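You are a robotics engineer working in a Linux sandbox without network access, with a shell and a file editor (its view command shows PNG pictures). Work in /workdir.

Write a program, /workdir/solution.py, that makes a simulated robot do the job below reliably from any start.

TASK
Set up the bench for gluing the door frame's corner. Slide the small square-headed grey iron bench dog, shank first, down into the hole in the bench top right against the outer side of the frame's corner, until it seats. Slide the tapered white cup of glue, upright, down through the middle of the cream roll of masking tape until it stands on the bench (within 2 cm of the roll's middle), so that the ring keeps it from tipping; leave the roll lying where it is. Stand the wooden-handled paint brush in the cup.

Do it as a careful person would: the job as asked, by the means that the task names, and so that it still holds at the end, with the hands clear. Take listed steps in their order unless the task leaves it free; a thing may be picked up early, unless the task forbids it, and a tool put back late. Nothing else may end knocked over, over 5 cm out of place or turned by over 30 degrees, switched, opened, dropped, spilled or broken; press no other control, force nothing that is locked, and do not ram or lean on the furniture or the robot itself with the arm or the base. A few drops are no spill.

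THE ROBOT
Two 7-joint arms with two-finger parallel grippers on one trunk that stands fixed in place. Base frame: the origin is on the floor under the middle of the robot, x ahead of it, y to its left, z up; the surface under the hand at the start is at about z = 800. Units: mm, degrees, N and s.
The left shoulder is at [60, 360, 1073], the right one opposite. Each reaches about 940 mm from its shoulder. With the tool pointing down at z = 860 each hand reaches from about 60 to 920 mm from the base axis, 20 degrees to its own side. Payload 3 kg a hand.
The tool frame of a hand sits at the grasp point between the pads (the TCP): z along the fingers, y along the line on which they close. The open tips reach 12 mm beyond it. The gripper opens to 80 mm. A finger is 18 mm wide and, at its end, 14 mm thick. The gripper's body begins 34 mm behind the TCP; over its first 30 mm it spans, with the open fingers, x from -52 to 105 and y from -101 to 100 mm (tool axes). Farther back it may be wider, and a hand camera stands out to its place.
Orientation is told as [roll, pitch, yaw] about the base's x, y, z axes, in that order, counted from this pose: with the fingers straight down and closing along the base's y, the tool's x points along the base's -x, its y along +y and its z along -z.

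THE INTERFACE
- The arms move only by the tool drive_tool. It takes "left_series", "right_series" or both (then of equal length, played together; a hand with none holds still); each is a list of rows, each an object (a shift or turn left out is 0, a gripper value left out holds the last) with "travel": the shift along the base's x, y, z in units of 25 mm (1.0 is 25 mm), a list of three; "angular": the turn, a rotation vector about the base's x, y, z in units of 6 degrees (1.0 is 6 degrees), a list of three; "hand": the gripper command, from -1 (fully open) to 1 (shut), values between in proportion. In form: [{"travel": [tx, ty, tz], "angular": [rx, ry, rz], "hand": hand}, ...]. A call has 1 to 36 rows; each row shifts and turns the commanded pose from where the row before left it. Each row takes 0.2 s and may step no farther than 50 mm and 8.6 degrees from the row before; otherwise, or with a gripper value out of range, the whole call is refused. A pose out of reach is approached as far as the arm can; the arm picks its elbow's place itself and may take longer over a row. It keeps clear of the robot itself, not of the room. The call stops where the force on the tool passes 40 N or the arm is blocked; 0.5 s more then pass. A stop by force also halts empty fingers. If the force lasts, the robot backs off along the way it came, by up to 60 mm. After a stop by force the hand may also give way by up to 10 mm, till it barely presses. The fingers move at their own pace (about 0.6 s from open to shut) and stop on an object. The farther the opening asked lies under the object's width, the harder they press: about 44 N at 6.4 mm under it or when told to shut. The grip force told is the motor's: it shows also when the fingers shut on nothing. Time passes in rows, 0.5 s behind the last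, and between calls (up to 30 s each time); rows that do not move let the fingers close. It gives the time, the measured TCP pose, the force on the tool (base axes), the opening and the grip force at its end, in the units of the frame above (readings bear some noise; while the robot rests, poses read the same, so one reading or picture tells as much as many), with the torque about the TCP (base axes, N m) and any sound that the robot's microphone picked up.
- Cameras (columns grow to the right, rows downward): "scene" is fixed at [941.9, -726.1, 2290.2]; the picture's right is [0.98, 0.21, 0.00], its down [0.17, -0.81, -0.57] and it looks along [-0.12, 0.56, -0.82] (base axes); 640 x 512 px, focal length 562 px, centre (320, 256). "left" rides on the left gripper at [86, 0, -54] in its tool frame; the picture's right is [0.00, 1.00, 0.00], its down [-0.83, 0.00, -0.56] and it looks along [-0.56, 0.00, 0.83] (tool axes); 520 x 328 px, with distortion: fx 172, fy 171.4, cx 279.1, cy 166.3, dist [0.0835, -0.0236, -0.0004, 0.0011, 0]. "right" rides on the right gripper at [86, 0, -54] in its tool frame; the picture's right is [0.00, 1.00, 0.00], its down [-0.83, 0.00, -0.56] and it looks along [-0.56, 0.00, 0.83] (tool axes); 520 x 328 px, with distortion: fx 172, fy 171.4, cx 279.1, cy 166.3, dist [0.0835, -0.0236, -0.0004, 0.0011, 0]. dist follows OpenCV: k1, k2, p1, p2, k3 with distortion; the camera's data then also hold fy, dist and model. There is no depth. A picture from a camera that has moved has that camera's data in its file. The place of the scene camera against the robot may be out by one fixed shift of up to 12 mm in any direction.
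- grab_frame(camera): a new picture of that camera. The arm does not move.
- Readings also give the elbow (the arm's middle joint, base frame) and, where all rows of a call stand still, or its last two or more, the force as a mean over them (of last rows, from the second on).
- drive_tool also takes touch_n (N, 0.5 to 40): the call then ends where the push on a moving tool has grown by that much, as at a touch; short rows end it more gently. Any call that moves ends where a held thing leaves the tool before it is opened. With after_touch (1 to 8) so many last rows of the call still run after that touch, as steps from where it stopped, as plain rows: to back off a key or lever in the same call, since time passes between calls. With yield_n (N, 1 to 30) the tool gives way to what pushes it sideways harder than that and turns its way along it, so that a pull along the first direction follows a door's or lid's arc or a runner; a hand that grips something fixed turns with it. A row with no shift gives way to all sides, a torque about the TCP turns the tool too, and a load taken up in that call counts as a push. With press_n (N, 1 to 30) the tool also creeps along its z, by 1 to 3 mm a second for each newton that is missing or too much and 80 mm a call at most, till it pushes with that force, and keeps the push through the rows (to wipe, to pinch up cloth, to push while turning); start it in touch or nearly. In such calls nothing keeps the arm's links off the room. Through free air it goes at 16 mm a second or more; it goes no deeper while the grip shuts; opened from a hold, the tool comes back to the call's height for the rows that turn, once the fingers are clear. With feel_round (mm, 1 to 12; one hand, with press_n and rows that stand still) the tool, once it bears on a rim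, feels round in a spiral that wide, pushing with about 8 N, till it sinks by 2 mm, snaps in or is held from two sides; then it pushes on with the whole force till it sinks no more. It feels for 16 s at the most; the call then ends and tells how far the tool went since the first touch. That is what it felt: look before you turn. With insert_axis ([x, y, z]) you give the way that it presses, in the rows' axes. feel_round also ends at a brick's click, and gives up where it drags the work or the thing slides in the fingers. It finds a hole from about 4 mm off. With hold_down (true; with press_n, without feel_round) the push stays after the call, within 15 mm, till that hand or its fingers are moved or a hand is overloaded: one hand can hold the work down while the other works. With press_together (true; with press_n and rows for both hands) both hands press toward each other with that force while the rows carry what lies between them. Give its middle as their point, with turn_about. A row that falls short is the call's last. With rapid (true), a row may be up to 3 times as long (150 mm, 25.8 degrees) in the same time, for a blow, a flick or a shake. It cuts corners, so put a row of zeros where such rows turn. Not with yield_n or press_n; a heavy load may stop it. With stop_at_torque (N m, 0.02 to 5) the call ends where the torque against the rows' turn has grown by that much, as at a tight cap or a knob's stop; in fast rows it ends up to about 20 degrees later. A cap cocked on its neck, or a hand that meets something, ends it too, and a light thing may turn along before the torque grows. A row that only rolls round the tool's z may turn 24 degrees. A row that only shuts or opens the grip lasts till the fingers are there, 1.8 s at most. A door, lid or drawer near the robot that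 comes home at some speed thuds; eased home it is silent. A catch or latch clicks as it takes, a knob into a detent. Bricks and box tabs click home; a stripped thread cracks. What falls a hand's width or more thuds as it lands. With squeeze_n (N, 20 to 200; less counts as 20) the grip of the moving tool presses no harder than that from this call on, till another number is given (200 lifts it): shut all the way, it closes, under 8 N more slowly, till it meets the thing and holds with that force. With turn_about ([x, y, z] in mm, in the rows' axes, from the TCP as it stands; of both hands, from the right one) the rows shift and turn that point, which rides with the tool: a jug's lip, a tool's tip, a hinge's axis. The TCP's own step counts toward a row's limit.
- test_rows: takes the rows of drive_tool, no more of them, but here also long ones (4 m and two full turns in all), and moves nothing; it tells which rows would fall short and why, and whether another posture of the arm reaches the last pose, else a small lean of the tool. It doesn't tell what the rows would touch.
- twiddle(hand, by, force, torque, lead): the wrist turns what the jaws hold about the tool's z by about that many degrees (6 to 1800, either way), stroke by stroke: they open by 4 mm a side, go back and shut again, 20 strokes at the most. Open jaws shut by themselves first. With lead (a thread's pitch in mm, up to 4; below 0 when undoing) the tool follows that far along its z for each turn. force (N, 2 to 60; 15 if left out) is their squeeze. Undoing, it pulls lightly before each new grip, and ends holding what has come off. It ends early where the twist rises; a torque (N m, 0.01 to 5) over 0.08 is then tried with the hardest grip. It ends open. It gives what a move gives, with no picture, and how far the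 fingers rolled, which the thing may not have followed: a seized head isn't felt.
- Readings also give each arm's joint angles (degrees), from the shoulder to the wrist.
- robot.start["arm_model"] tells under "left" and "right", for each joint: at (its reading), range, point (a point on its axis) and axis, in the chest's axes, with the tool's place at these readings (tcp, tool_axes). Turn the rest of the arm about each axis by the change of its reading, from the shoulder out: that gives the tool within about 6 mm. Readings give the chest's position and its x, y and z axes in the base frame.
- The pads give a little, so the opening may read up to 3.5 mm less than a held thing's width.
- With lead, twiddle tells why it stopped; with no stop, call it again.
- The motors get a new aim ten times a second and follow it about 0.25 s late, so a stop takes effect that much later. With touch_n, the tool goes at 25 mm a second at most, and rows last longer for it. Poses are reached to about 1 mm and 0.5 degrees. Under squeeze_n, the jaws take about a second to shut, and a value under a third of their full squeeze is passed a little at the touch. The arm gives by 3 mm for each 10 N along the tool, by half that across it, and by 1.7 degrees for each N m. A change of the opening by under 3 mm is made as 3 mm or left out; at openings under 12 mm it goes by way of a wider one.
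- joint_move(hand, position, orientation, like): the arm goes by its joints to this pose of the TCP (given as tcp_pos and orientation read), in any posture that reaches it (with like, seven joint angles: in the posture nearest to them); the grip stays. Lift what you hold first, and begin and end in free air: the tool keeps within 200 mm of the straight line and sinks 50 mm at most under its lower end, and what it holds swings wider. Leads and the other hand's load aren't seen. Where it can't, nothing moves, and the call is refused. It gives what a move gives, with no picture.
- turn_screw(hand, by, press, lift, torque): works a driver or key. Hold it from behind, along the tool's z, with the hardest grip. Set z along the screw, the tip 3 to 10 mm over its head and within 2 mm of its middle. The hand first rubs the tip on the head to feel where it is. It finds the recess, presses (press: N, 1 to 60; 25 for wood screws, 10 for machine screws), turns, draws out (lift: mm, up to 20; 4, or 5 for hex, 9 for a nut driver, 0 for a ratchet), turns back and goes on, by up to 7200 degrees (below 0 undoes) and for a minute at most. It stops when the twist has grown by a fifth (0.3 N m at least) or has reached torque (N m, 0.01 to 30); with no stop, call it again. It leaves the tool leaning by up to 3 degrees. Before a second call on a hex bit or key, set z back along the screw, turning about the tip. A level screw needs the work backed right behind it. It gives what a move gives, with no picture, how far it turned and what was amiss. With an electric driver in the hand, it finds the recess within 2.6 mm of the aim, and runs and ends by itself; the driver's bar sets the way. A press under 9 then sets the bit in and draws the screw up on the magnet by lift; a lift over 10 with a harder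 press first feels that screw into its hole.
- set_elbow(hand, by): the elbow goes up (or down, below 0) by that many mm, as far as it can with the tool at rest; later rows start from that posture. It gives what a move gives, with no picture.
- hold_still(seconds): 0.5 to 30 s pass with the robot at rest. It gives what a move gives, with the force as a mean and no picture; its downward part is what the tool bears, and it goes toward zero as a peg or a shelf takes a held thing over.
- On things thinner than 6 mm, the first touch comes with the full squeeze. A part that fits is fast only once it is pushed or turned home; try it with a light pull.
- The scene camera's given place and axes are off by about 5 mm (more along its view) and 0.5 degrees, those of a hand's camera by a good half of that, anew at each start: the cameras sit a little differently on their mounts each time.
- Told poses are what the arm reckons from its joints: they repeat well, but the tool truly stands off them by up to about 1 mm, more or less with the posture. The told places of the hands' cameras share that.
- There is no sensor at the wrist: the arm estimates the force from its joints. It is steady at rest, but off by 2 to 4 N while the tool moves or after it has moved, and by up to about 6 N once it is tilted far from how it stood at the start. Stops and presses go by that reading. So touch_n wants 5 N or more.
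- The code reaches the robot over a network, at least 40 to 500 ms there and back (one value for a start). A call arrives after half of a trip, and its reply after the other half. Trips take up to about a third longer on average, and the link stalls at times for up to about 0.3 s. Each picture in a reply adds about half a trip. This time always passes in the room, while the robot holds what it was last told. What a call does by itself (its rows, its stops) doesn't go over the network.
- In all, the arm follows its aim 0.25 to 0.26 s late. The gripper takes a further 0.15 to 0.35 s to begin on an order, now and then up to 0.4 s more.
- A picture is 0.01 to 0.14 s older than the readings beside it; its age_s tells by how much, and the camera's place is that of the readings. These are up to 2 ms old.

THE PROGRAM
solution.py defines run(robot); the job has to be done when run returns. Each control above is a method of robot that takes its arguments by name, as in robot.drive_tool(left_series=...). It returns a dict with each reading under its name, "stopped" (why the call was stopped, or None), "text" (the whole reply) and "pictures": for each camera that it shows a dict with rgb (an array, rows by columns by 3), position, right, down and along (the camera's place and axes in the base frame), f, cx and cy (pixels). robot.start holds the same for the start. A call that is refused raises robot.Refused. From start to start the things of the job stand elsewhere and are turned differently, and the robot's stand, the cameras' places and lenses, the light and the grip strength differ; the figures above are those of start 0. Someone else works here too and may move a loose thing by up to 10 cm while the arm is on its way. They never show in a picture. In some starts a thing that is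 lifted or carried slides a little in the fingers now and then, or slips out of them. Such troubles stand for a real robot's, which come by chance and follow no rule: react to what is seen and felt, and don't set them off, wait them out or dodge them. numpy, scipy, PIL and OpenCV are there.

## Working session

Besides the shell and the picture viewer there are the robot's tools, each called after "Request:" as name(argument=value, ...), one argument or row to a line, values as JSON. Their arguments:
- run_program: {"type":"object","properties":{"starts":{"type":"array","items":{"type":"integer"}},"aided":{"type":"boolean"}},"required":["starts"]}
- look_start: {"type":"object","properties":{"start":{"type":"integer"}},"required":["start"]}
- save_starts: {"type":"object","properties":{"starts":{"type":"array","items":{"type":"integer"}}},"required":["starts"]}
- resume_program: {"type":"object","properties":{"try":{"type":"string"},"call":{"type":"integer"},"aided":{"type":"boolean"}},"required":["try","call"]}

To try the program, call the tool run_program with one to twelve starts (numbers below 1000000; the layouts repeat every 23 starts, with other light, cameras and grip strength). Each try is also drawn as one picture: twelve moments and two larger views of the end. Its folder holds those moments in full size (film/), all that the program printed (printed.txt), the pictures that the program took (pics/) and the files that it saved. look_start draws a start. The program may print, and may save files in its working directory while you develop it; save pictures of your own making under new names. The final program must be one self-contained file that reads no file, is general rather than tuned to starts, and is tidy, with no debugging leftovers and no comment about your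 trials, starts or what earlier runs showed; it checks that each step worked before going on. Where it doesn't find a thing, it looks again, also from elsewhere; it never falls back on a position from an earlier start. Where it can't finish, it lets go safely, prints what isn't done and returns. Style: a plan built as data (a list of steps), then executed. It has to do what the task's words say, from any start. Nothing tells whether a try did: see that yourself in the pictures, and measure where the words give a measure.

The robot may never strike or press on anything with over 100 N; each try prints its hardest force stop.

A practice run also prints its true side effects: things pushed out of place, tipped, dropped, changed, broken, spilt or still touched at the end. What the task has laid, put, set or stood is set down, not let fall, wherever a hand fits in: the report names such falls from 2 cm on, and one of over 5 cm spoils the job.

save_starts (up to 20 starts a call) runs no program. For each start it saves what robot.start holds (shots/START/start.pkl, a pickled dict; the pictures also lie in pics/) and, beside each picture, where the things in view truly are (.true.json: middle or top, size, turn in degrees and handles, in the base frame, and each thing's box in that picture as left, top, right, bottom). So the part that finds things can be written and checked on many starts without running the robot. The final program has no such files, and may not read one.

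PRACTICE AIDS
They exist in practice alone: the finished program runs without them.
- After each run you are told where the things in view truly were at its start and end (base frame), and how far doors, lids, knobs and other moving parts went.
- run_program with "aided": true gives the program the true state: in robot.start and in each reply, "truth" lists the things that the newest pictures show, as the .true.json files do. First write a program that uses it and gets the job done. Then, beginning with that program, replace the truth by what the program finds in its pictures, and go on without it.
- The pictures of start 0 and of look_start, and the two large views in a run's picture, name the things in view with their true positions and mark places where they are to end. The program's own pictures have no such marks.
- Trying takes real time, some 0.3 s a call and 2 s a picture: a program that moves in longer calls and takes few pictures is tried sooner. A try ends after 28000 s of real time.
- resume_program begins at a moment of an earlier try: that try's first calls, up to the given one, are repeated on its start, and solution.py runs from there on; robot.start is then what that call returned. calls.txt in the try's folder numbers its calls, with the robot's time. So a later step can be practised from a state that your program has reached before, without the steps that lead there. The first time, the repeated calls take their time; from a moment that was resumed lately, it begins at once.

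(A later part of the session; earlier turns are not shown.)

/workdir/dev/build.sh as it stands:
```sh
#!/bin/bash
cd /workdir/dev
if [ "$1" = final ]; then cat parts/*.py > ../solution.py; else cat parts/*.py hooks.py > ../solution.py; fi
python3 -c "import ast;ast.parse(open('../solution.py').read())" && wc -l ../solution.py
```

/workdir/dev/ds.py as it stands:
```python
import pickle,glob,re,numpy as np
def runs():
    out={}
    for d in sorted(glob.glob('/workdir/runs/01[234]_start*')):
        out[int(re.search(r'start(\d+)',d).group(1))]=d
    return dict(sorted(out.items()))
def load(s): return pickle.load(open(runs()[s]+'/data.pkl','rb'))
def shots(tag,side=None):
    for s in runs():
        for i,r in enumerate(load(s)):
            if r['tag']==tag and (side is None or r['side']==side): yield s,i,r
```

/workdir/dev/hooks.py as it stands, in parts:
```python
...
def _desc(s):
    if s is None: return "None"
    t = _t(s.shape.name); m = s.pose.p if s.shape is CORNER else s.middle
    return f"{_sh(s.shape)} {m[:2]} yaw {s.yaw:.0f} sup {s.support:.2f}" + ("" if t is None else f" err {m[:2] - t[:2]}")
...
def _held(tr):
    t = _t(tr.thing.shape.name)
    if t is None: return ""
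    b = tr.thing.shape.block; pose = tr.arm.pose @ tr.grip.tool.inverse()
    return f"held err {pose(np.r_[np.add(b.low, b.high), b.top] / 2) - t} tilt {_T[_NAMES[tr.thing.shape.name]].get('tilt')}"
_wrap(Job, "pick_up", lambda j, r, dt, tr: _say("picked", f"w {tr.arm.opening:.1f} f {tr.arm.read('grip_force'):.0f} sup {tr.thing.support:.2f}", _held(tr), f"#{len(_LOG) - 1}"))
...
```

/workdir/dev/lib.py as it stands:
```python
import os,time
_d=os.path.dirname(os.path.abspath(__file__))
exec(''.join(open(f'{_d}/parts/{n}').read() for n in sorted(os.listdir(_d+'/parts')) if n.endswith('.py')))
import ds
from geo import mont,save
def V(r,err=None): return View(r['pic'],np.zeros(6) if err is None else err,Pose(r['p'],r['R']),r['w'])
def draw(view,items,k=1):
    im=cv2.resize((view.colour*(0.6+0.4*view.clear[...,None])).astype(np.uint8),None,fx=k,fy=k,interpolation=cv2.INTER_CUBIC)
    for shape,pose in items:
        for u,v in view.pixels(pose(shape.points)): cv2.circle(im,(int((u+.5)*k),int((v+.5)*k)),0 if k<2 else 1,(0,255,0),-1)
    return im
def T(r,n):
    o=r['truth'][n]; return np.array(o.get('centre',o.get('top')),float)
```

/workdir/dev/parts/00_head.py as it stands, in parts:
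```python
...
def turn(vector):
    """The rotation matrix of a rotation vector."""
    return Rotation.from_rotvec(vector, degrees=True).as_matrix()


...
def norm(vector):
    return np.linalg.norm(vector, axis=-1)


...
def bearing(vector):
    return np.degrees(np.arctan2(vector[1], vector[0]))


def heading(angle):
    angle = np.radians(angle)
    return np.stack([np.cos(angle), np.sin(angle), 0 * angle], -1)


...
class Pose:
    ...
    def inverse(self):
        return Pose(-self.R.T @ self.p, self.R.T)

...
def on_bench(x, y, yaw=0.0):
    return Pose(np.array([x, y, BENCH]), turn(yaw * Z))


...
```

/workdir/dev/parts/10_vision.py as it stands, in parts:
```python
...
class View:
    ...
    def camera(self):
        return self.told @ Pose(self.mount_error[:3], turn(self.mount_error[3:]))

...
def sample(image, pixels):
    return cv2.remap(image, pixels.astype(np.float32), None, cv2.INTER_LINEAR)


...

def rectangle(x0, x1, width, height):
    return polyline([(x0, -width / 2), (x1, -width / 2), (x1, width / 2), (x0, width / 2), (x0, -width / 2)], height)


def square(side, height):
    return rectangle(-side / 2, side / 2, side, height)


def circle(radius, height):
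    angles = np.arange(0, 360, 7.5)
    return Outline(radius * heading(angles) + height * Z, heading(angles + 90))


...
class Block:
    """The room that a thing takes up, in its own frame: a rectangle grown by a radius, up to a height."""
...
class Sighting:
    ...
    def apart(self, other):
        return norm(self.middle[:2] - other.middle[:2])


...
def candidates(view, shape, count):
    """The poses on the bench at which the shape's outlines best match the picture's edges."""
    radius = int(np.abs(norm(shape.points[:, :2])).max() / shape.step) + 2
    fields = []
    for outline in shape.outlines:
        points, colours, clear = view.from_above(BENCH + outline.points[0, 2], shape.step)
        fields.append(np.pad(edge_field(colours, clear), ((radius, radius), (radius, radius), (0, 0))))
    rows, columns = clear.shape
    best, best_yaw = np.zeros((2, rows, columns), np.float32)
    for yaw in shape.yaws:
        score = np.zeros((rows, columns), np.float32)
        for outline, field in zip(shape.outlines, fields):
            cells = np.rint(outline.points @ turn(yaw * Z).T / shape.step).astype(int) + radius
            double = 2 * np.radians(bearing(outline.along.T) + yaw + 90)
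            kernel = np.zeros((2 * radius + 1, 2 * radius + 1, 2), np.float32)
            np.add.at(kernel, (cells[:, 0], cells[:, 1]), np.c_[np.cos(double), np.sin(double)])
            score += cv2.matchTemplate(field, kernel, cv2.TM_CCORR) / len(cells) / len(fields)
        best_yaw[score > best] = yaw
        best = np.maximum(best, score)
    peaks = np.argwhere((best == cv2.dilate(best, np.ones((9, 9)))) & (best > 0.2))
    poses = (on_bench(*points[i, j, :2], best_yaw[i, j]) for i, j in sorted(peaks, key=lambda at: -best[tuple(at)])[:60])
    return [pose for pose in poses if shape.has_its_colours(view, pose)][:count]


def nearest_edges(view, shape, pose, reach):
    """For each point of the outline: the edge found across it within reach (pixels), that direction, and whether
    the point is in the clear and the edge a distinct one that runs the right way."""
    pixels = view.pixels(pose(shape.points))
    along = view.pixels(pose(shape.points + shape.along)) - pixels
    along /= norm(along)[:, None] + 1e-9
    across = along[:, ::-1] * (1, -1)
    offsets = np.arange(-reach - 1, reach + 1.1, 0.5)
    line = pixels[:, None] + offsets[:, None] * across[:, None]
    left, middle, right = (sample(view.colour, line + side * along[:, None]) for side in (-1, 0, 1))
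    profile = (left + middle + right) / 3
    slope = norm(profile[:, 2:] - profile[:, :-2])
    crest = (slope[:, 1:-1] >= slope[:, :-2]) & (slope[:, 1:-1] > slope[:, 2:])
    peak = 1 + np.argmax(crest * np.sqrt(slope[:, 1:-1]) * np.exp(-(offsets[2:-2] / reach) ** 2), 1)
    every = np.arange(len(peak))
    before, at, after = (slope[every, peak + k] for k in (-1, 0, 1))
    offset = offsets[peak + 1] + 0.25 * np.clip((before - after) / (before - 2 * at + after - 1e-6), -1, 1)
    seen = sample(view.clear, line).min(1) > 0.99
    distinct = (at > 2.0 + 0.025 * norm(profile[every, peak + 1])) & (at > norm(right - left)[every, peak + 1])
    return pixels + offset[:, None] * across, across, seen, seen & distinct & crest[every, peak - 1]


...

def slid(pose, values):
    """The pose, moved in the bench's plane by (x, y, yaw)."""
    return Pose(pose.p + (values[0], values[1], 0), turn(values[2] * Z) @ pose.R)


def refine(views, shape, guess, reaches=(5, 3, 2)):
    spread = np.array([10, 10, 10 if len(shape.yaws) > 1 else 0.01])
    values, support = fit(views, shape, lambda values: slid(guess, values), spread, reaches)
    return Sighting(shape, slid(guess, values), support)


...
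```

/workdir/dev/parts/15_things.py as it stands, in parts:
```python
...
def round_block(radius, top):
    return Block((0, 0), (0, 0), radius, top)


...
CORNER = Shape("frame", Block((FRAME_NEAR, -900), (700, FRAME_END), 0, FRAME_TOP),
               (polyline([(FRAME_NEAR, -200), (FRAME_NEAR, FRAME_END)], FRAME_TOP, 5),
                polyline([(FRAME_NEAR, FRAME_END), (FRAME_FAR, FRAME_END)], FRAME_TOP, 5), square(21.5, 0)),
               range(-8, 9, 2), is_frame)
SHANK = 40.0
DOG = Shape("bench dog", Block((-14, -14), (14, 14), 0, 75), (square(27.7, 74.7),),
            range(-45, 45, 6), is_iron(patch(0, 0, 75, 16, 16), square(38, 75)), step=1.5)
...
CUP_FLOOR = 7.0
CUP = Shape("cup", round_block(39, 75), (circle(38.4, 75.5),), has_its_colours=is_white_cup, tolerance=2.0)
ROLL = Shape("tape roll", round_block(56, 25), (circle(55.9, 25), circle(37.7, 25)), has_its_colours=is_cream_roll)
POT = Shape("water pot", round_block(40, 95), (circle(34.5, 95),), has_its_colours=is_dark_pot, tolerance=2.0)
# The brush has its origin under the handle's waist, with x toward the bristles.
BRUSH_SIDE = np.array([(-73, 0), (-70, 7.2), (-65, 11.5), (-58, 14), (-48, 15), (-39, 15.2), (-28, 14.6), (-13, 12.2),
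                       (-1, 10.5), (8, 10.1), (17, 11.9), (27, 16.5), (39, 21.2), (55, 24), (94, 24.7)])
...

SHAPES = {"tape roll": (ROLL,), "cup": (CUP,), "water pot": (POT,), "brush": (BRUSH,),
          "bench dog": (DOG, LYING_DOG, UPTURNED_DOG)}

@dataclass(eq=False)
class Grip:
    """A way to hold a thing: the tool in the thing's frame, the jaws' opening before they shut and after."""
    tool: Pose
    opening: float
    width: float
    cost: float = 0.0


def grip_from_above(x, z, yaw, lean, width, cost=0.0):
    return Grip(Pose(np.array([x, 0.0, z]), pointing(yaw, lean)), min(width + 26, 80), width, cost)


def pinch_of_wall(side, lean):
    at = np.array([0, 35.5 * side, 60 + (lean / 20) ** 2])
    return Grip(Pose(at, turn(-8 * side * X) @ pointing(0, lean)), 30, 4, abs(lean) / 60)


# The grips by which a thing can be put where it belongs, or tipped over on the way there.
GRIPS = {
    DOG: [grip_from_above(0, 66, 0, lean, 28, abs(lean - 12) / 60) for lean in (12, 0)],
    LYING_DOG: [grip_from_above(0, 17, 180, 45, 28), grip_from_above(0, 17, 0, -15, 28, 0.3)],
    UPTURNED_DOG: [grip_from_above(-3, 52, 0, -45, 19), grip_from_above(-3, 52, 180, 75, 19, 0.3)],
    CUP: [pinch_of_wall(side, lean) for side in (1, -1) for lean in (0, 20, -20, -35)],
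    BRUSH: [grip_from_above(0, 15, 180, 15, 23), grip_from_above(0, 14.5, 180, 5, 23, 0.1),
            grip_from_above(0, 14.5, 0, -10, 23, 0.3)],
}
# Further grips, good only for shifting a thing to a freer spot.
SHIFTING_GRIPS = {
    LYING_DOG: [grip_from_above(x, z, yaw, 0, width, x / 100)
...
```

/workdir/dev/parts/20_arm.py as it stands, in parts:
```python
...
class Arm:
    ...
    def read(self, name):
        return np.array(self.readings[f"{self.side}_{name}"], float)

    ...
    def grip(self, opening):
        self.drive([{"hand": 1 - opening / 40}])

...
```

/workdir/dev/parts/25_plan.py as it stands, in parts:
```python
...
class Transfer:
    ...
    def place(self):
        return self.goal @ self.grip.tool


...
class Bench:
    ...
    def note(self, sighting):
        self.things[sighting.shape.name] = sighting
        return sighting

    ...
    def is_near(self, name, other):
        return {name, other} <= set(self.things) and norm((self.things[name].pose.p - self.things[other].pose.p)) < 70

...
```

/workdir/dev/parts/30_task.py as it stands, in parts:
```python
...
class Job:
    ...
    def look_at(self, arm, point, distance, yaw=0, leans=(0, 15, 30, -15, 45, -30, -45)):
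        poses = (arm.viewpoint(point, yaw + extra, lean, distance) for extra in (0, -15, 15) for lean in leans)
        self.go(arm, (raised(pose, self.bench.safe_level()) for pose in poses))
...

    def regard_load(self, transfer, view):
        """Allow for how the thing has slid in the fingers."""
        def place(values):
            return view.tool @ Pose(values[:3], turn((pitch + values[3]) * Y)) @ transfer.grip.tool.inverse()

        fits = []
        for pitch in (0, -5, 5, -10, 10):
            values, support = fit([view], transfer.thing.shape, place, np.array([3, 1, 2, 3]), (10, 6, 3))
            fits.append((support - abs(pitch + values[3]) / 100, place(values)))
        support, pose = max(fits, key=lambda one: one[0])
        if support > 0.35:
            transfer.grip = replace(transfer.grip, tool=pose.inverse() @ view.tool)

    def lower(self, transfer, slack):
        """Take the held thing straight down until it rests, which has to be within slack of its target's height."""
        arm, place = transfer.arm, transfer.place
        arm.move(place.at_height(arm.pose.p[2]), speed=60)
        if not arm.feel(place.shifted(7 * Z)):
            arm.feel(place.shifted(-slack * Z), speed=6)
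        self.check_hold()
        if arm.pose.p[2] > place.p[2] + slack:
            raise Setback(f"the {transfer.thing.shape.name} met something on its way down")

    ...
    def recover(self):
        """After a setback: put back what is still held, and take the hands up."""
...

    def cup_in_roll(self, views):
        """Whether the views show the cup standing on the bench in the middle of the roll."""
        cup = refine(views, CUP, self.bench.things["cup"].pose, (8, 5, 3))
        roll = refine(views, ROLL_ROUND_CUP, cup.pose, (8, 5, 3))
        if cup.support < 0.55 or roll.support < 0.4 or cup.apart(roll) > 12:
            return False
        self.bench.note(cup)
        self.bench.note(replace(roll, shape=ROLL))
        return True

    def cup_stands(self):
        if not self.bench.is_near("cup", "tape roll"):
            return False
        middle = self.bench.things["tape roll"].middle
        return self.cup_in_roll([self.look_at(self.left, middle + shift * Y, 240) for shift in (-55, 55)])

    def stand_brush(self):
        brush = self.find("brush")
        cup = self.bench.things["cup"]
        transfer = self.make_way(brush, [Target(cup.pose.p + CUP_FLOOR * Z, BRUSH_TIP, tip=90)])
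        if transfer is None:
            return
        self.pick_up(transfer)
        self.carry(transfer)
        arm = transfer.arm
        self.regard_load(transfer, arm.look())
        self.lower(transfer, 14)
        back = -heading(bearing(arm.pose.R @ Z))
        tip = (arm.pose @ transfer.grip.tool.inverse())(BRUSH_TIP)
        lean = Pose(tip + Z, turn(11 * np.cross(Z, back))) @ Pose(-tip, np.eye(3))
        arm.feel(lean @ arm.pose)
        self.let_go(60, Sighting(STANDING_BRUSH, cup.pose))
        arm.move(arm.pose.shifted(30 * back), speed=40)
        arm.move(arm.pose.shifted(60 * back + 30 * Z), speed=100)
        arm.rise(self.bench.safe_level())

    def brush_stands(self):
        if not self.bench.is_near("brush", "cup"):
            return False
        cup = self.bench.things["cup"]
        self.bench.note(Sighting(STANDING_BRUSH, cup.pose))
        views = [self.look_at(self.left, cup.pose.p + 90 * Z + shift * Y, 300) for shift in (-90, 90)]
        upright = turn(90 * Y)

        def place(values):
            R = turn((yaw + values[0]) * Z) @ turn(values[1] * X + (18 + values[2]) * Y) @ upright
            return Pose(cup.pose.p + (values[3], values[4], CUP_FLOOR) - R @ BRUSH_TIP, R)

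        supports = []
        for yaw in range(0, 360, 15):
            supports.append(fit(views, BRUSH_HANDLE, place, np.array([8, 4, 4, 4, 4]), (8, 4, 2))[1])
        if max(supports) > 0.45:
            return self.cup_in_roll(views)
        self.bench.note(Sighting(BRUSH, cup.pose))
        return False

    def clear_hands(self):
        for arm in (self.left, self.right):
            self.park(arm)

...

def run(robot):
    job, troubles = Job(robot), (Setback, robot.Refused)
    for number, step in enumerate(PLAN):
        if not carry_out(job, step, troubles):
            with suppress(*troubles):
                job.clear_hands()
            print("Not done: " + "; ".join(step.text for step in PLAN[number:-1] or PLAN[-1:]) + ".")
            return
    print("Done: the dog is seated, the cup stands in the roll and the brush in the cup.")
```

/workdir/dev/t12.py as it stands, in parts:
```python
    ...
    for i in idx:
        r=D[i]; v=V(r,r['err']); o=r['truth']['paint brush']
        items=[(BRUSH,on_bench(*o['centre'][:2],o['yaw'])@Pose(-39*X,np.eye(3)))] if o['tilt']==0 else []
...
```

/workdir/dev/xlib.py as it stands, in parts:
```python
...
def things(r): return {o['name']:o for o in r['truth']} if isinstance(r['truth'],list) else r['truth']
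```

View /workdir/dev/a.png

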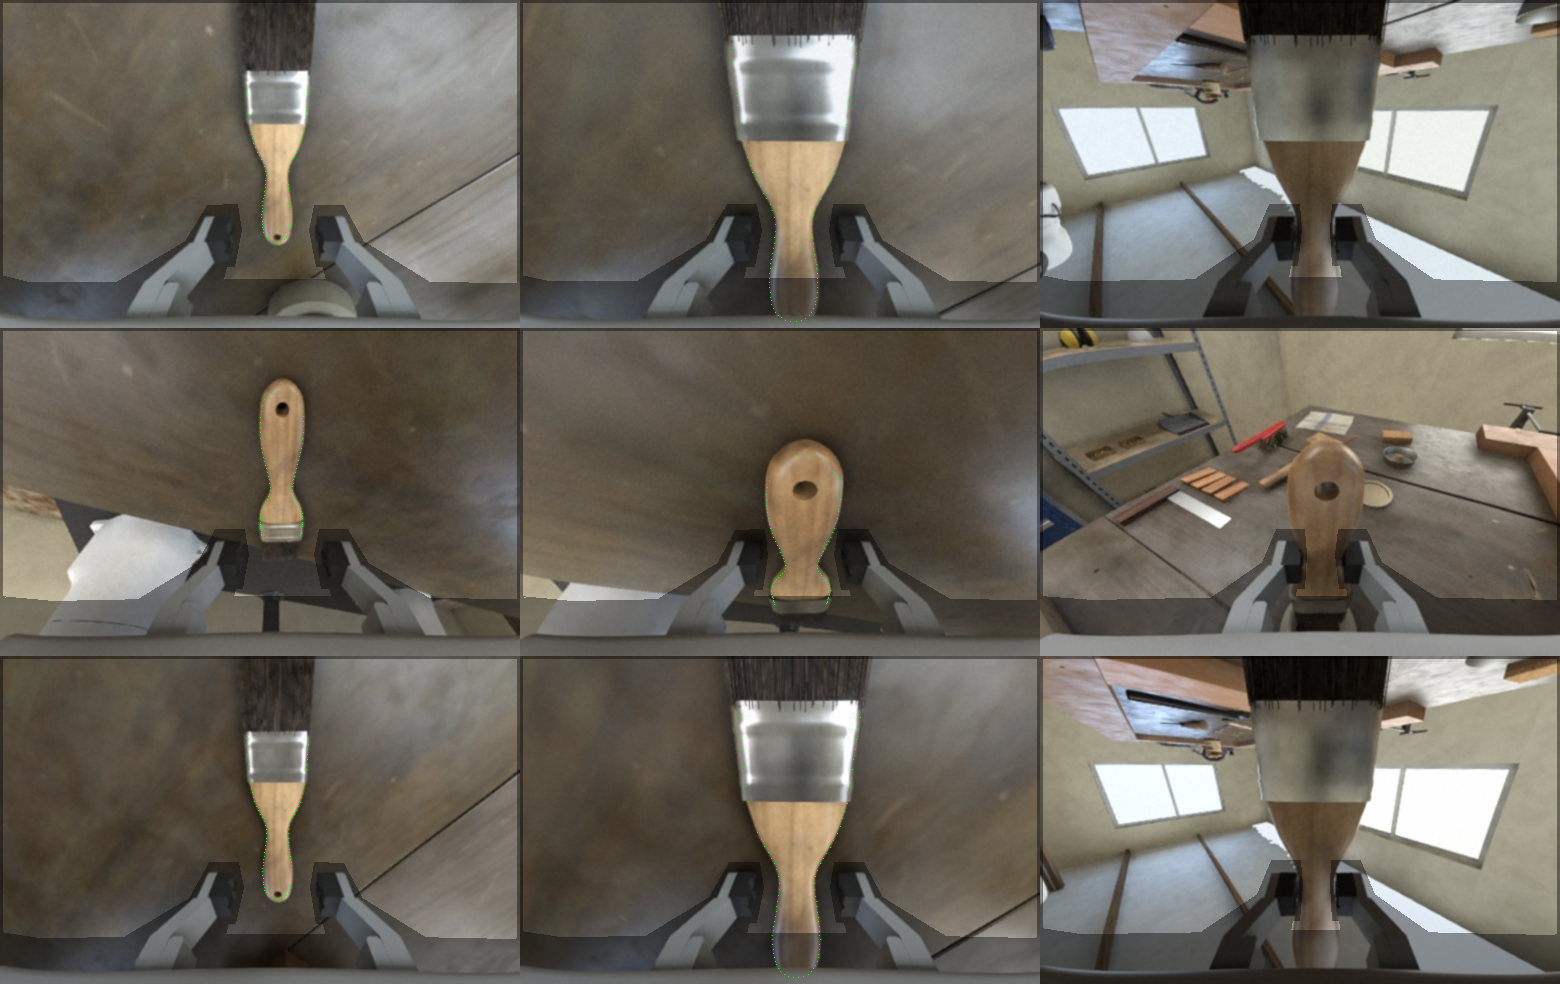

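```bash
cd /workdir/dev; cp -r parts parts_v1; python3 - <<'E'
def sub(path, old, new, count=1):
    s=open(path).read(); assert old in s, (path, old[:60]); open(path,'w').write(s.replace(old,new,count))
def between(path,a,b,new):
    s=open(path).read(); i=s.index(a); j=s.index(b,i); open(path,'w').write(s[:i]+new+s[j:])
P='parts/10_vision.py'
between(P,'@dataclass\nclass Outline','def rectangle','''@dataclass
class Outline:
    """Points along edges of a thing, in its own frame, and the edge's direction at each."""
    points: np.ndarray
    along: np.ndarray

    def __add__(self, other):
        return Outline(np.r_[self.points, other.points], np.r_[self.along, other.along])

    def rounded(self, radius, eye):
        """Where the edge appears from the eye if it is rounded off. The outline has to run counterclockwise."""
        sight = eye - self.points
        aside = np.cross(self.along, sight) * np.sign(sight[:, 2:])
        return Outline(self.points + radius * (aside / norm(aside)[:, None] - np.cross(self.along, Z)), self.along)


def polyline(corners, heights, spacing=2.5):
    corners = np.c_[corners, np.broadcast_to(heights, len(corners))]
    points, along = [], []
    for start, end in zip(corners, corners[1:]):
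        count = max(round(norm(end - start) / spacing), 1)
        shares = (np.arange(count) + 0.5) / count
        for share in shares[1:-1] if count > 5 else shares:
            points.append(start + share * (end - start))
            along.append((end - start) / norm(end - start))
    return Outline(np.array(points), np.array(along))


''')
between(P,'def circle','@dataclass\nclass Block','''def circle(radius, height, start=0, end=360):
    angles = np.arange(start, end, 7.5)
    return Outline(radius * heading(angles) + height * Z, heading(angles + 90))


''')
between(P,'@dataclass(eq=False)\nclass Shape','@dataclass\nclass Sighting','''@dataclass(eq=False)
class Shape:
    """A thing as it rests on the bench. It is searched by its level outlines and measured by its silhouette."""
    name: str
    block: Block
    outlines: tuple = ()
    yaws: range = range(1)
    has_its_colours: Callable = None
    silhouette: Callable = None
    step: float = 2.0
    tolerance: float = 1.0

    def seen_from(self, eye):
        return [self.silhouette(eye)] if self.silhouette else self.outlines


''')
sub(P,'radius = int(np.abs(norm(shape.points[:, :2])).max() / shape.step) + 2','radius = int(max(norm(outline.points[:, :2]).max() for outline in shape.outlines) / shape.step) + 2')
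between(P,'def nearest_edges','def slid','''class Edges:
    """The edges that a view shows across the points of an outline, within some pixels' reach.

    seen tells which points are in the clear, good which of them have a distinct edge that runs the right way.
    """

    def __init__(self, view, outline, pose, reach):
        pixels = view.pixels(pose(outline.points))
        along = view.pixels(pose(outline.points + outline.along)) - pixels
        along /= norm(along)[:, None] + 1e-9
        across = along[:, ::-1] * (1, -1)
        offsets = np.arange(-reach - 1, reach + 1.1, 0.5)
        line = pixels[:, None] + offsets[:, None] * across[:, None]
        left, middle, right = (sample(view.colour, line + side * along[:, None]) for side in (-1, 0, 1))
        profile = (left + middle + right) / 3
        slope = norm(profile[:, 2:] - profile[:, :-2])
        crest = (slope[:, 1:-1] >= slope[:, :-2]) & (slope[:, 1:-1] > slope[:, 2:])
        peak = 1 + np.argmax(crest * np.sqrt(slope[:, 1:-1]) * np.exp(-(offsets[2:-2] / reach) ** 2), 1)
        every = np.arange(len(peak))
        before, at, after = (slope[every, peak + k] for k in (-1, 0, 1))
        offset = offsets[peak + 1] + 0.25 * np.clip((before - after) / (before - 2 * at + after - 1e-6), -1, 1)
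        distinct = (at > 2.0 + 0.025 * norm(profile[every, peak + 1])) & (at > norm(right - left)[every, peak + 1])
        self.seen = sample(view.clear, line).min(1) > 0.99
        self.good = good = self.seen & distinct & crest[every, peak - 1]
        self.view, self.points, self.across = view, outline.points[good], across[good]
        self.found = pixels[good] + offset[good, None] * self.across

    def misses(self, pose):
        return np.sum((self.view.pixels(pose(self.points)) - self.found) * self.across, 1)

    def hits(self, pose, tolerance):
        slack = np.maximum(0.8, tolerance * self.view.focal[0] / norm(pose(self.points) - self.view.camera.p))
        return np.sum(np.abs(self.misses(pose)) < slack)

    def chances(self):
        return max(self.seen.sum(), 0.6 * len(self.seen))


def fit(views, shape, place, spread, reaches=(5, 3, 2)):
    """Adjust some values until the outlines lie on the edges in all views.

    place(values) gives the thing's pose; spread tells how far each value is likely to be from 0.
    Returns the values and the share of the outlines that an edge supports.
    """
    def residuals(values):
        pose = place(values)
        miss = np.concatenate([edges.misses(pose) for row in table for edges in row])
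        return np.r_[miss / np.hypot(1, miss / (reach / 4)) ** 0.8, values / spread]

    values = np.zeros(len(spread))
    for reach in reaches:
        pose = place(values)
        table = [[Edges(view, outline, pose, reach) for outline in shape.seen_from(pose.inverse()(view.camera.p))]
                 for view in views]
        values = least_squares(residuals, values, x_scale=spread, method="lm", ftol=1e-4).x
    pose = place(values)
    return values, np.mean([sum(edges.hits(pose, shape.tolerance) for edges in column)
                            / sum(edges.chances() for edges in column) for column in zip(*table)])


''')
P='parts/15_things.py'
sub(P,'''CUP = Shape("cup", round_block(39, 75), (circle(38.4, 75.5),), has_its_colours=is_white_cup, tolerance=2.0)
''','''CUP_BASE, CUP_RIM, CUP_HEIGHT = 27.0, 38.4, 75.5


def cup_silhouette(eye):
    def radius(z):
        return CUP_BASE + (CUP_RIM - CUP_BASE) * z / CUP_HEIGHT

    half = np.degrees(np.arccos(min(radius(eye[2]) / norm(eye[:2]), 1)))
    ends = bearing(eye) - half, bearing(eye) + half
    outline = circle(CUP_RIM, CUP_HEIGHT, *(ends if eye[2] < CUP_HEIGHT else ()))
    if half > 40:
        outline += circle(CUP_BASE, 0, *ends)
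        for end in ends:
            outline += polyline([radius(z) * heading(end)[:2] for z in (0, 70)], (0, 70), 6)
    return outline


CUP = Shape("cup", round_block(39, 75), (circle(CUP_RIM, CUP_HEIGHT),), has_its_colours=is_white_cup,
            silhouette=cup_silhouette, tolerance=1.6)
''')
sub('lib.py','''    for shape,pose in items:
        for u,v in view.pixels(pose(shape.points)):''','''    for shape,pose in items:
        for u,v in view.pixels(pose(np.concatenate([o.points for o in shape.seen_from(pose.inverse()(view.camera.p))]))):''')
E
cat > live.py <<'E'
import pickle,glob,re
def recs(pat='01[56]_*'):
    for d in sorted(glob.glob('/workdir/runs/'+pat)):
        for i,r in enumerate(pickle.load(open(d+'/data.pkl','rb'))): yield d.split('/')[-1],i,r
E
cat > dims4.py <<'E'
from lib import *
import live
np.set_printoptions(precision=2,suppress=True,linewidth=200)
# brush views
G={}
for run,i,r in live.recs():
    o=r['truth'].get('paint brush')
    if o and o['tilt']==0 and o['centre'][2]<810 and r['things'].get('brush',('',))[0]=='BRUSH' and ('stand_brush' in r['tag'] or 'shift' in r['tag'] or 'confirm' in r['tag']):
        v=V(r,r['err'])
        if norm(v.camera.p-o['centre'])<300: G.setdefault((run,tuple(o['centre']),o['yaw']),[]).append(v)
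G={k:v[-4:] for k,v in G.items() if len(v)>=2}; print(len(G),sum(map(len,G.values())))
xs=np.array([-73,-70,-65,-58,-48,-39,-28,-13,-1,8,17,27,39,54,56,94.])
a0=np.interp(xs,*BRUSH_SIDE.T)
def model(p):
    a=a0+np.r_[0,p[:15]]; x=xs+np.r_[p[15],p[15]*.6,np.zeros(14)]; side=np.c_[x,a]
    h=polyline(np.r_[side[13::-1],side[1:14]*(1,-1)],9+p[16],4)
    f=polyline(side[:13:-1],11+p[18],4)+polyline(side[14:]*(1,-1),11+p[18],4)
    return h,f,6+p[17],5+p[19]
def lines(p): return polyline([(54+p[20],-19),(54+p[20],19)],15.5+p[22],3)+polyline([(96+p[21],-19),(96+p[21],19)],15.5+p[22],3)
def outl(p,eye):
    h,f,r1,r2=model(p); return h.rounded(r1,eye)+f.rounded(r2,eye)+lines(p)
K=list(G); n=23; P=np.zeros(n+3*len(K)); sp=np.r_[np.full(n,4.),np.tile([.5,.5,.5],len(K))]
def pose(P,k): d=P[n+3*k:n+3*k+3]; return slid(on_bench(*K[k][1][:2],K[k][2]),d)@Pose(-39*X,np.eye(3))
import functools
_pl=polyline
def polyline(c,h,s=2.5):  # fixed counts
    key=(len(c),s,round(c[0][0]/20),np.sign(c[0][1])); c=np.c_[c,np.broadcast_to(h,len(c))]; d=np.diff(c,axis=0)
    cnt=CN.setdefault(key,np.maximum((norm(d)/s).round().astype(int),1)); idx=np.repeat(range(len(d)),cnt); sh=np.concatenate([(np.arange(m)+.5)/m for m in cnt])
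    return Outline(c[idx]+sh[:,None]*d[idx],(d/norm(d)[:,None])[idx])
CN={}
for reach in (8,5,3,2):
    E=[(k,v,Edges(v,outl(P,pose(P,k).inverse()(v.camera.p)),pose(P,k),reach)) for k in range(len(K)) for v in G[K[k]]]
    def res(P):
        h,f,r1,r2=model(P); L=lines(P); out=[]
        for k,v,e in E:
            po=pose(P,k); eye=po.inverse()(v.camera.p); e.points=(h.rounded(r1,eye)+f.rounded(r2,eye)+L).points[e.good]; out.append(e.misses(po))
        m=np.concatenate(out); res.m=m; return np.r_[m/np.hypot(1,m/(reach/4))**.8,P/sp]
    P=least_squares(res,P,x_scale=sp,ftol=1e-4,max_nfev=8).x; print(reach,np.median(np.abs(res.m)),len(res.m),P[15:n])
print(np.c_[xs,a0+np.r_[0,P[:15]]].T); print(P[n:].reshape(-1,3).T)
E
time python3 dims4.py
```

```text
11 42
8 0.26011422419468616 3688 [-1.74  0.89 -0.58  0.6   0.33  0.14 -4.72  1.98]
5 0.24672054850750494 3789 [-3.11  0.77 -0.19  0.77  0.98  0.1  -4.68  2.06]
3 0.23949924308295173 3788 [-3.17  0.8  -0.34  0.77  0.85  0.08 -4.74  2.15]
2 0.234286179140798 3760 [-3.28  0.83 -0.48  0.7   0.48  0.08 -4.74  2.16]
[[-73.   -70.   -65.   -58.   -48.   -39.   -28.   -13.    -1.     8.    17.    27.    39.    54.    56.    94.  ]
 [  0.     9.82  13.33  14.45  15.48  15.52  14.43  12.02  10.42  10.14  12.15  16.92  21.46  24.67  23.73  23.62]]
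[[ 0.39 -0.08  0.47 -0.39 -0.85 -0.19 -0.2   0.   -0.62 -0.35 -0.3 ]
 [-0.54 -0.73 -0.74 -0.33  0.04  0.08  0.31  0.    0.35 -0.13  0.25]
 [-0.18 -0.54  0.16 -0.17  0.11 -0.18  0.57  0.    0.55 -0.25  0.07]]
real	0m14.397s
user	0m16.667s
sys	0m0.491s
```

```bash
cd /workdir/dev; cat > dims5.py <<'E'
from lib import *
import lib,live
np.set_printoptions(precision=2,suppress=True,linewidth=200)
G={}
for run,i,r in live.recs('016_*'):
    o=r['truth'].get('glue cup')
    if o and o['centre'][2]<839 and 'stand_cup' in r['tag']+('stand_cup' if 'confirm' in r['tag'] else '') and norm(T(r,'masking tape')-o['centre'])>60 if 'masking tape' in r['truth'] else False:
        v=V(r,r['err'])
        if norm(v.camera.p-o['centre'])<270: G.setdefault((run,tuple(o['centre'])),[]).append(v)
G={k:v[-4:] for k,v in G.items() if len(v)>=2}; print(len(G),sum(map(len,G.values())))
K=list(G); P=np.zeros(4+2*len(K)); sp=np.r_[3,3,3,3,np.full(2*len(K),.5)]
def pose(P,k): return on_bench(*(K[k][1][:2]+P[4+2*k:6+2*k]))
def warp(pts,P):
    s=pts[:,2:]/75.5; u=pts*[1,1,0]; u/=norm(u)[:,None]
    return pts+u*(P[0]*(1-s)+P[1]*s)+Z*(P[2]*(1-s)+P[3]*s)
for reach in (5,3,2):
    E=[]
    for k in range(len(K)):
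        for v in G[K[k]]:
            o=cup_silhouette(pose(P,k).inverse()(v.camera.p)); e=Edges(v,Outline(warp(o.points,P),o.along),pose(P,k),reach); E.append((k,o.points[e.good],e))
    def res(P):
        out=[]
        for k,pts,e in E: e.points=warp(pts,P); out.append(e.misses(pose(P,k)))
        m=np.concatenate(out); res.m=m; return np.r_[m/np.hypot(1,m/(reach/4))**.8,P/sp]
    P=least_squares(res,P,x_scale=sp,ftol=1e-4,max_nfev=8).x; print(reach,np.median(np.abs(res.m)),len(res.m),P)
for k in range(len(K)):
    print([f'{s.support:.2f} {s.pose.p[:2]-K[k][1][:2]}' for s in (refine([v],CUP,pose(P*0,k)) for v in G[K[k]])])
E
python3 dims5.py
```

```text
6 24
5 0.3711499441370133 1687 [ 3.71  0.4   1.32  1.17  0.43  0.04 -0.52  0.35  0.39 -0.14  0.3   0.06  0.04  0.22 -0.06 -0.54]
3 0.33119657310824224 1732 [ 3.56  0.49  1.08  1.13  0.43  0.06 -0.79  0.41  0.28 -0.07  0.24  0.04 -0.09  0.27 -0.16 -0.5 ]
2 0.2932033637875817 1732 [ 3.38  0.67  0.87  0.96  0.38  0.06 -0.82  0.44  0.1   0.01  0.29 -0.01 -0.23  0.28 -0.34 -0.5 ]
['0.61 [ 1.03 -0.09]', '0.98 [ 0.9  -1.55]', '0.71 [-1.03 -2.56]', '0.65 [-1.76 -2.47]']
['0.61 [0.91 0.72]', '0.64 [ 0.46 -0.67]', '0.61 [ 0.16 -1.23]', '0.58 [-0.01 -1.57]']
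['0.61 [1.44 1.3 ]', '0.58 [ 1.12 -1.44]', '0.57 [ 0.45 -1.58]', '0.66 [-2.77  1.03]']
['0.60 [1.31 0.43]', '0.96 [ 0.29 -1.13]', '0.52 [-2.62  1.58]', '0.62 [2.55 1.51]']
['0.59 [1.47 0.54]', '0.58 [ 0.66 -1.1 ]', '0.58 [0.84 1.28]', '0.71 [-3.33 -1.23]']
['0.66 [ 0.96 -0.82]', '0.64 [ 0.94 -0.63]', '0.60 [ 0.57 -0.91]', '0.52 [0.96 0.96]']
```

```bash
cd /workdir/dev; python3 - <<'E'
def sub(path, old, new, count=1):
    s=open(path).read(); assert old in s, (path, old[:60]); open(path,'w').write(s.replace(old,new,count))
def between(path,a,b,new):
    s=open(path).read(); i=s.index(a); j=s.index(b,i); open(path,'w').write(s[:i]+new+s[j:])
P='parts/15_things.py'
sub(P,'27.0, 38.4, 75.5','30.3, 38.9, 76.2')
between(P,'BRUSH_SIDE = ','SHAPES = ','''BRUSH_SIDE = np.array([(-76.3, 0), (-72, 9.8), (-65, 13.3), (-58, 14.5), (-48, 15.5), (-39, 15.5), (-28, 14.4), (-13, 12),
                       (-1, 10.4), (8, 10.1), (17, 12.1), (27, 16.9), (39, 21.5), (54, 24.2), (92, 23.7)])
BRUSH_EDGE = np.r_[BRUSH_SIDE[::-1], BRUSH_SIDE[1:] * (1, -1)]
BRUSH_TOP = polyline(BRUSH_EDGE, np.interp(BRUSH_EDGE[:, 0], (39, 54), (9.8, 11.7)), 4)
BRUSH_HANDLE = polyline(BRUSH_EDGE[1:-1], 8.5, 4)
FERRULE_ENDS = polyline([(54, -19), (54, 19)], 17.5, 3) + polyline([(91.3, -19), (91.3, 19)], 17.5, 3)
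BRUSH_TIP = np.array([146.0, 0.0, 8.5])
BRUSH = Shape("brush", Block((-76, -25), (146, 25), 0, 17), (polyline(BRUSH_EDGE, 11, 4),), range(0, 360, 4),
              is_wooden_handle, lambda eye: BRUSH_TOP.rounded(5.5, eye) + FERRULE_ENDS, step=3.0)

SEATED_DOG = replace(DOG, block=replace(DOG.block, top=75 - SHANK), outlines=(square(27.7, 74.7 - SHANK),))
CUP_IN_ROLL = replace(CUP, silhouette=None)
ROLL_ROUND_CUP = replace(ROLL, outlines=ROLL.outlines[:1])
STANDING_BRUSH = Shape("brush", round_block(75, 230), silhouette=lambda eye: BRUSH_HANDLE.rounded(7, eye), tolerance=1.5)

''')
sub('parts/30_task.py','fit(views, BRUSH_HANDLE,','fit(views, STANDING_BRUSH,')
sub('parts/30_task.py','''cup = refine(views, CUP, self''','''cup = refine(views, CUP_IN_ROLL, self''')
sub('parts/30_task.py','''        self.bench.note(cup)
        self.bench.note(replace(roll, shape=ROLL))''','''        self.bench.note(cup)
        self.bench.note(roll)''')
sub('hooks.py','m = s.pose.p if s.shape is CORNER else s.middle','m = s.pose.p if s.shape is CORNER else s.pose([39, 0, 0]) if s.shape is BRUSH else s.middle')
sub('hooks.py','pose(np.r_[np.add(b.low, b.high), b.top] / 2) - t','pose([39, 0, 8.5] if tr.thing.shape is BRUSH else np.r_[np.add(b.low, b.high), b.top] / 2) - t')
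E
sed -i 's/pts\[:,2:\]\/75.5/pts[:,2:]\/76.2/' dims5.py; python3 dims5.py
cat > t13.py <<'E'
from lib import *
import live
np.set_printoptions(precision=1,suppress=True,linewidth=200)
prev=None
for run,i,r in live.recs():
    if r['tag'].startswith(('carry_out/brush_stands','carry_out/cup_stands','g/brush_stands','g/cup_stands')) or '_stands' in r['tag']:
        if prev and prev[0]==run and prev[1]==i-1 and prev[2]['tag']==r['tag']:
            views=[V(x,x['err']) for x in (prev[2],r)]; cup=on_bench(*T(r,'glue cup')[:2]); upright=turn(90*Y); out=[]; t=time.time()
            for yaw in range(0,360,15):
                def place(values):
                    R = turn((yaw + values[0]) * Z) @ turn(values[1] * X + (-21 + values[2]) * Y) @ upright
                    return Pose(cup.p + (values[3], values[4], CUP_FLOOR) - R @ BRUSH_TIP, R)
                v,s=fit(views, STANDING_BRUSH, place, np.array([10, 3, 3, 4, 4]), (10, 5, 3,2)); out.append((s,yaw,v,place(v)([39,0,8.5])))
            s,yaw,v,c=max(out,key=lambda o:o[0])
            cs=refine(views,CUP_IN_ROLL,cup); rs=refine(views,ROLL_ROUND_CUP,cup)
            print(run,i,r['tag'].split('/')[-2],f'{s:.2f}',yaw,v,c-T(r,'paint brush'),f'cup {cs.support:.2f} {cs.pose.p[:2]-cup.p[:2]} roll {rs.support:.2f} {time.time()-t:.1f}s'); prev=None; continue
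        prev=(run,i,r)
E
python3 t13.py | grep -v start29
```

```text
6 24
5 0.3429729749186118 1740 [ 0.29  0.    1.19  0.46  0.31  0.09 -0.73  0.39  0.25 -0.08  0.26  0.06 -0.11  0.28 -0.19 -0.49]
3 0.33098269888184817 1744 [ 0.21  0.06  1.07  0.39  0.41  0.08 -0.86  0.43  0.16 -0.02  0.25  0.03 -0.16  0.3  -0.24 -0.48]
2 0.27387192672477356 1745 [ 0.05  0.25  0.89  0.18  0.33  0.05 -0.82  0.43  0.07  0.02  0.32 -0.02 -0.3   0.27 -0.41 -0.53]
['1.00 [-0.08  0.45]', '1.00 [ 0.64 -0.32]', '0.96 [0.4  0.05]', '0.89 [0.69 0.25]']
['0.98 [-0.8   0.99]', '0.98 [-0.98  0.14]', '0.97 [-1.34  0.16]', '0.98 [-0.64  0.27]']
['0.99 [0.34 0.6 ]', '1.00 [ 0.52 -0.13]', '1.00 [ 0.03 -0.26]', '1.00 [ 0.28 -0.72]']
['1.00 [-0.07  0.67]', '1.00 [-0.05  0.01]', '0.95 [-0.08 -0.26]', '0.82 [-0.33 -0.32]']
['1.00 [0.14 0.95]', '1.00 [-0.09 -0.01]', '1.00 [-0.05  0.13]', '0.94 [-0.   0.6]']
['0.98 [0.   0.08]', '1.00 [-0.33 -0.93]', '0.97 [-0.11 -0.73]', '0.90 [-0.12 -0.02]']
015_start24 75 cup_stands 0.19 345 [-2.5  1.7 -0.8 -3.2 -1.4] [468.  218.6  98.3] cup 0.85 [ 1.4 -0.3] roll 0.58 0.7s
015_start24 85 brush_stands 0.56 315 [ 1.3 -1.8  1.2  1.8 -3.3] [-1.2  0.1 -0.4] cup 0.67 [ 1.8 -1.4] roll 0.70 1.0s
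015_start25 365 cup_stands 0.20 330 [ 5.7 -0.9 -0.   2.6  2.6] [ 114.3 -141.1   98.9] cup 0.89 [ 1.8 -0.9] roll 0.55 0.7s
015_start25 372 brush_stands 0.73 270 [ 4.9  0.3  2.2  3.  -1.9] [0.5 0.4 0.3] cup 0.49 [2.2 0.4] roll 0.64 0.9s
015_start25 387 brush_stands 0.72 270 [ 5.7  0.2  2.2  3.5 -1.5] [0.7 0.7 0.3] cup 0.53 [2.1 0.2] roll 0.69 0.8s
016_start26 26 cup_stands 0.23 315 [ 4.7 -0.3 -0.1  0.3 -2.6] [474.3  17.7  98.8] cup 0.97 [0.8 0.1] roll 0.65 0.7s
016_start26 37 brush_stands 0.83 285 [ 0.6  0.7  1.3  3.5 -2. ] [ 0.6  1.4 -0.3] cup 0.68 [1.4 0.5] roll 0.68 0.9s
016_start27 26 cup_stands 0.24 330 [-1.4 -1.  -1.3  1.5 -2. ] [317.8 126.6  98. ] cup 0.93 [0.9 0.1] roll 0.59 0.7s
016_start27 33 brush_stands 0.69 30 [-1.6 -0.6  0.2  6.  -0.3] [-0.1 -1.4 -0. ] cup 0.68 [0.3 0.7] roll 0.68 0.8s
016_start28 26 cup_stands 0.18 30 [-9.4  0.7 -1.5  2.4 -3.3] [ 164.5 -145.    97.8] cup 0.93 [1.9 0.5] roll 0.65 0.7s
016_start28 33 brush_stands 0.57 300 [15.1  0.2  0.2  2.8 -2.5] [-4.4 -1.   0. ] cup 0.48 [ 1.5 -0.2] roll 0.67 0.8s
016_start28 50 brush_stands 0.74 300 [10.9 -0.1 -0.5  6.5 -4.2] [ 1.   0.5 -0.4] cup 0.53 [2.  1.6] roll 0.70 0.8s
016_start31 26 cup_stands 0.29 15 [ 4.5 -3.7  0.3  0.7 -7.4] [313.9 213.4  98.9] cup 0.93 [ 0.9 -0.4] roll 0.68 0.8s
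016_start31 33 brush_stands 0.69 315 [ 2.9 -0.  -0.4  7.3 -1.9] [ 0.5  1.2 -0.3] cup 0.66 [1.5 1.2] roll 0.72 0.8s
016_start32 26 cup_stands 0.26 330 [ 2.5 -1.  -1.2  1.4 -0.7] [227.4 323.6  98. ] cup 0.94 [ 0.9 -0.8] roll 0.65 0.7s
016_start32 36 brush_stands 0.57 90 [-22.9   0.3  -0.5   4.4   8.4] [ 0.7  2.1 -1.4] cup 0.74 [1.2 0.8] roll 0.71 0.8s
```

```bash
cd /workdir/dev; python3 - <<'E'
def sub(path, old, new, count=1):
    s=open(path).read(); assert old in s, (path, old[:60]); open(path,'w').write(s.replace(old,new,count))
def between(path,a,b,new):
    s=open(path).read(); i=s.index(a); j=s.index(b,i); open(path,'w').write(s[:i]+new+s[j:])
P='parts/30_task.py'
between(P,'    def regard_load','    def lower','''    def regard_load(self, transfer, view):
        """Allow for how the thing has slid and swivelled in the fingers."""
        def place(values):
            return view.tool @ Pose(values[:3], turn(swivel * Y + values[3:])) @ transfer.grip.tool.inverse()

        fits = []
        for swivel in (0, -4, 4, -8, 8, -13, 13):
            values, support = fit([view], transfer.thing.shape, place, np.array([3, 1, 2, 1, 3, 1]), (12, 6, 3))
            fits.append((support - abs(swivel + values[4]) / 200, place(values)))
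        support, pose = max(fits, key=lambda one: one[0])
        if support > 0.4:
            transfer.grip = replace(transfer.grip, tool=pose.inverse() @ view.tool)

''')
between(P,'    def cup_in_roll','    def stand_brush','''    def cup_stands(self):
        """Whether the cup stands on the bench in the middle of the roll."""
        if not self.bench.is_near("cup", "tape roll"):
            return False
        last = self.bench.things["tape roll"]
        views = [self.look_at(self.left, last.middle + shift * Y, 240) for shift in (-55, 55)]
        cup = refine(views, CUP_IN_ROLL, last.pose, (12, 8, 5, 3))
        roll = refine(views, ROLL_ROUND_CUP, cup.pose, (8, 5, 3))
        if cup.support < 0.55 or roll.support < 0.35 or cup.apart(roll) > 12:
            return False
        self.bench.note(cup)
        self.bench.note(roll)
        return True

''')
between(P,'    def brush_stands','    def clear_hands','''    def brush_stands(self):
        """Whether the brush stands on the cup's floor, leaning on the rim in whichever direction."""
        def place(values):
            R = turn((yaw + values[0]) * Z) @ turn(values[1] * X + (BRUSH_LEAN + values[2]) * Y) @ turn(90 * Y)
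            return Pose(cup.pose.p + (values[3], values[4], CUP_FLOOR) - R @ BRUSH_TIP, R)

        if not self.bench.is_near("brush", "cup"):
            return False
        cup = self.bench.things["cup"]
        self.bench.note(Sighting(STANDING_BRUSH, cup.pose))
        for distance in (300, 380):
            views = [self.look_at(self.left, cup.pose.p + 90 * Z + shift * Y, distance) for shift in (-90, 90)]
            for yaw in range(0, 360, 10):
                if fit(views, STANDING_BRUSH, place, np.array([10, 3, 3, 4, 4]), (10, 5, 3, 2))[1] > 0.45:
                    return True
        self.bench.note(Sighting(BRUSH, cup.pose))
        return False

''')
sub('parts/15_things.py','BRUSH_TIP = np.array([146.0, 0.0, 8.5])\n','BRUSH_TIP = np.array([146.0, 0.0, 8.5])\nBRUSH_LEAN = 21.0\n')
between(P,'@dataclass\nclass Step','def run(','''@dataclass
class Step:
    """A part of the job: how to have a go at it, how to see that it is done, and how often to try.

    rests_on is an earlier step that a failed try may have undone.
    """
    text: str
    act: Callable
    is_done: Callable
    tries: int = 3
    rests_on: "Step" = None


PLAN = [
    Step("find the dog hole at the frame's corner", Job.measure_corner, Job.corner_is_known),
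    Step("look over the bench", Job.survey, Job.things_are_known),
    Step("seat the bench dog in the hole", Job.seat_dog, Job.dog_is_seated, tries=30),
    CUP_STEP := Step("stand the cup in the tape roll", Job.stand_cup, Job.cup_stands, tries=8),
    Step("stand the brush in the cup", Job.stand_brush, Job.brush_stands, tries=25, rests_on=CUP_STEP),
    Step("take the hands clear", Job.clear_hands, Job.hands_are_clear),
]


def carry_out(job, step, troubles):
    """Try a step until it is seen to be done; tell whether it is."""
    for _ in range(step.tries):
        lost = False
        try:
            step.act(job)
        except troubles as trouble:
            print(f"{step.text}: {trouble}")
            lost = isinstance(trouble, Lost)
            with suppress(*troubles):
                job.recover()
        with suppress(*troubles):
            if step.is_done(job):
                return True
            if step.rests_on and not step.rests_on.is_done(job) and not carry_out(job, step.rests_on, troubles):
                return False
        if lost:
            break
    return False


''')
E
./build.sh
```

```text
1386 ../solution.py
```

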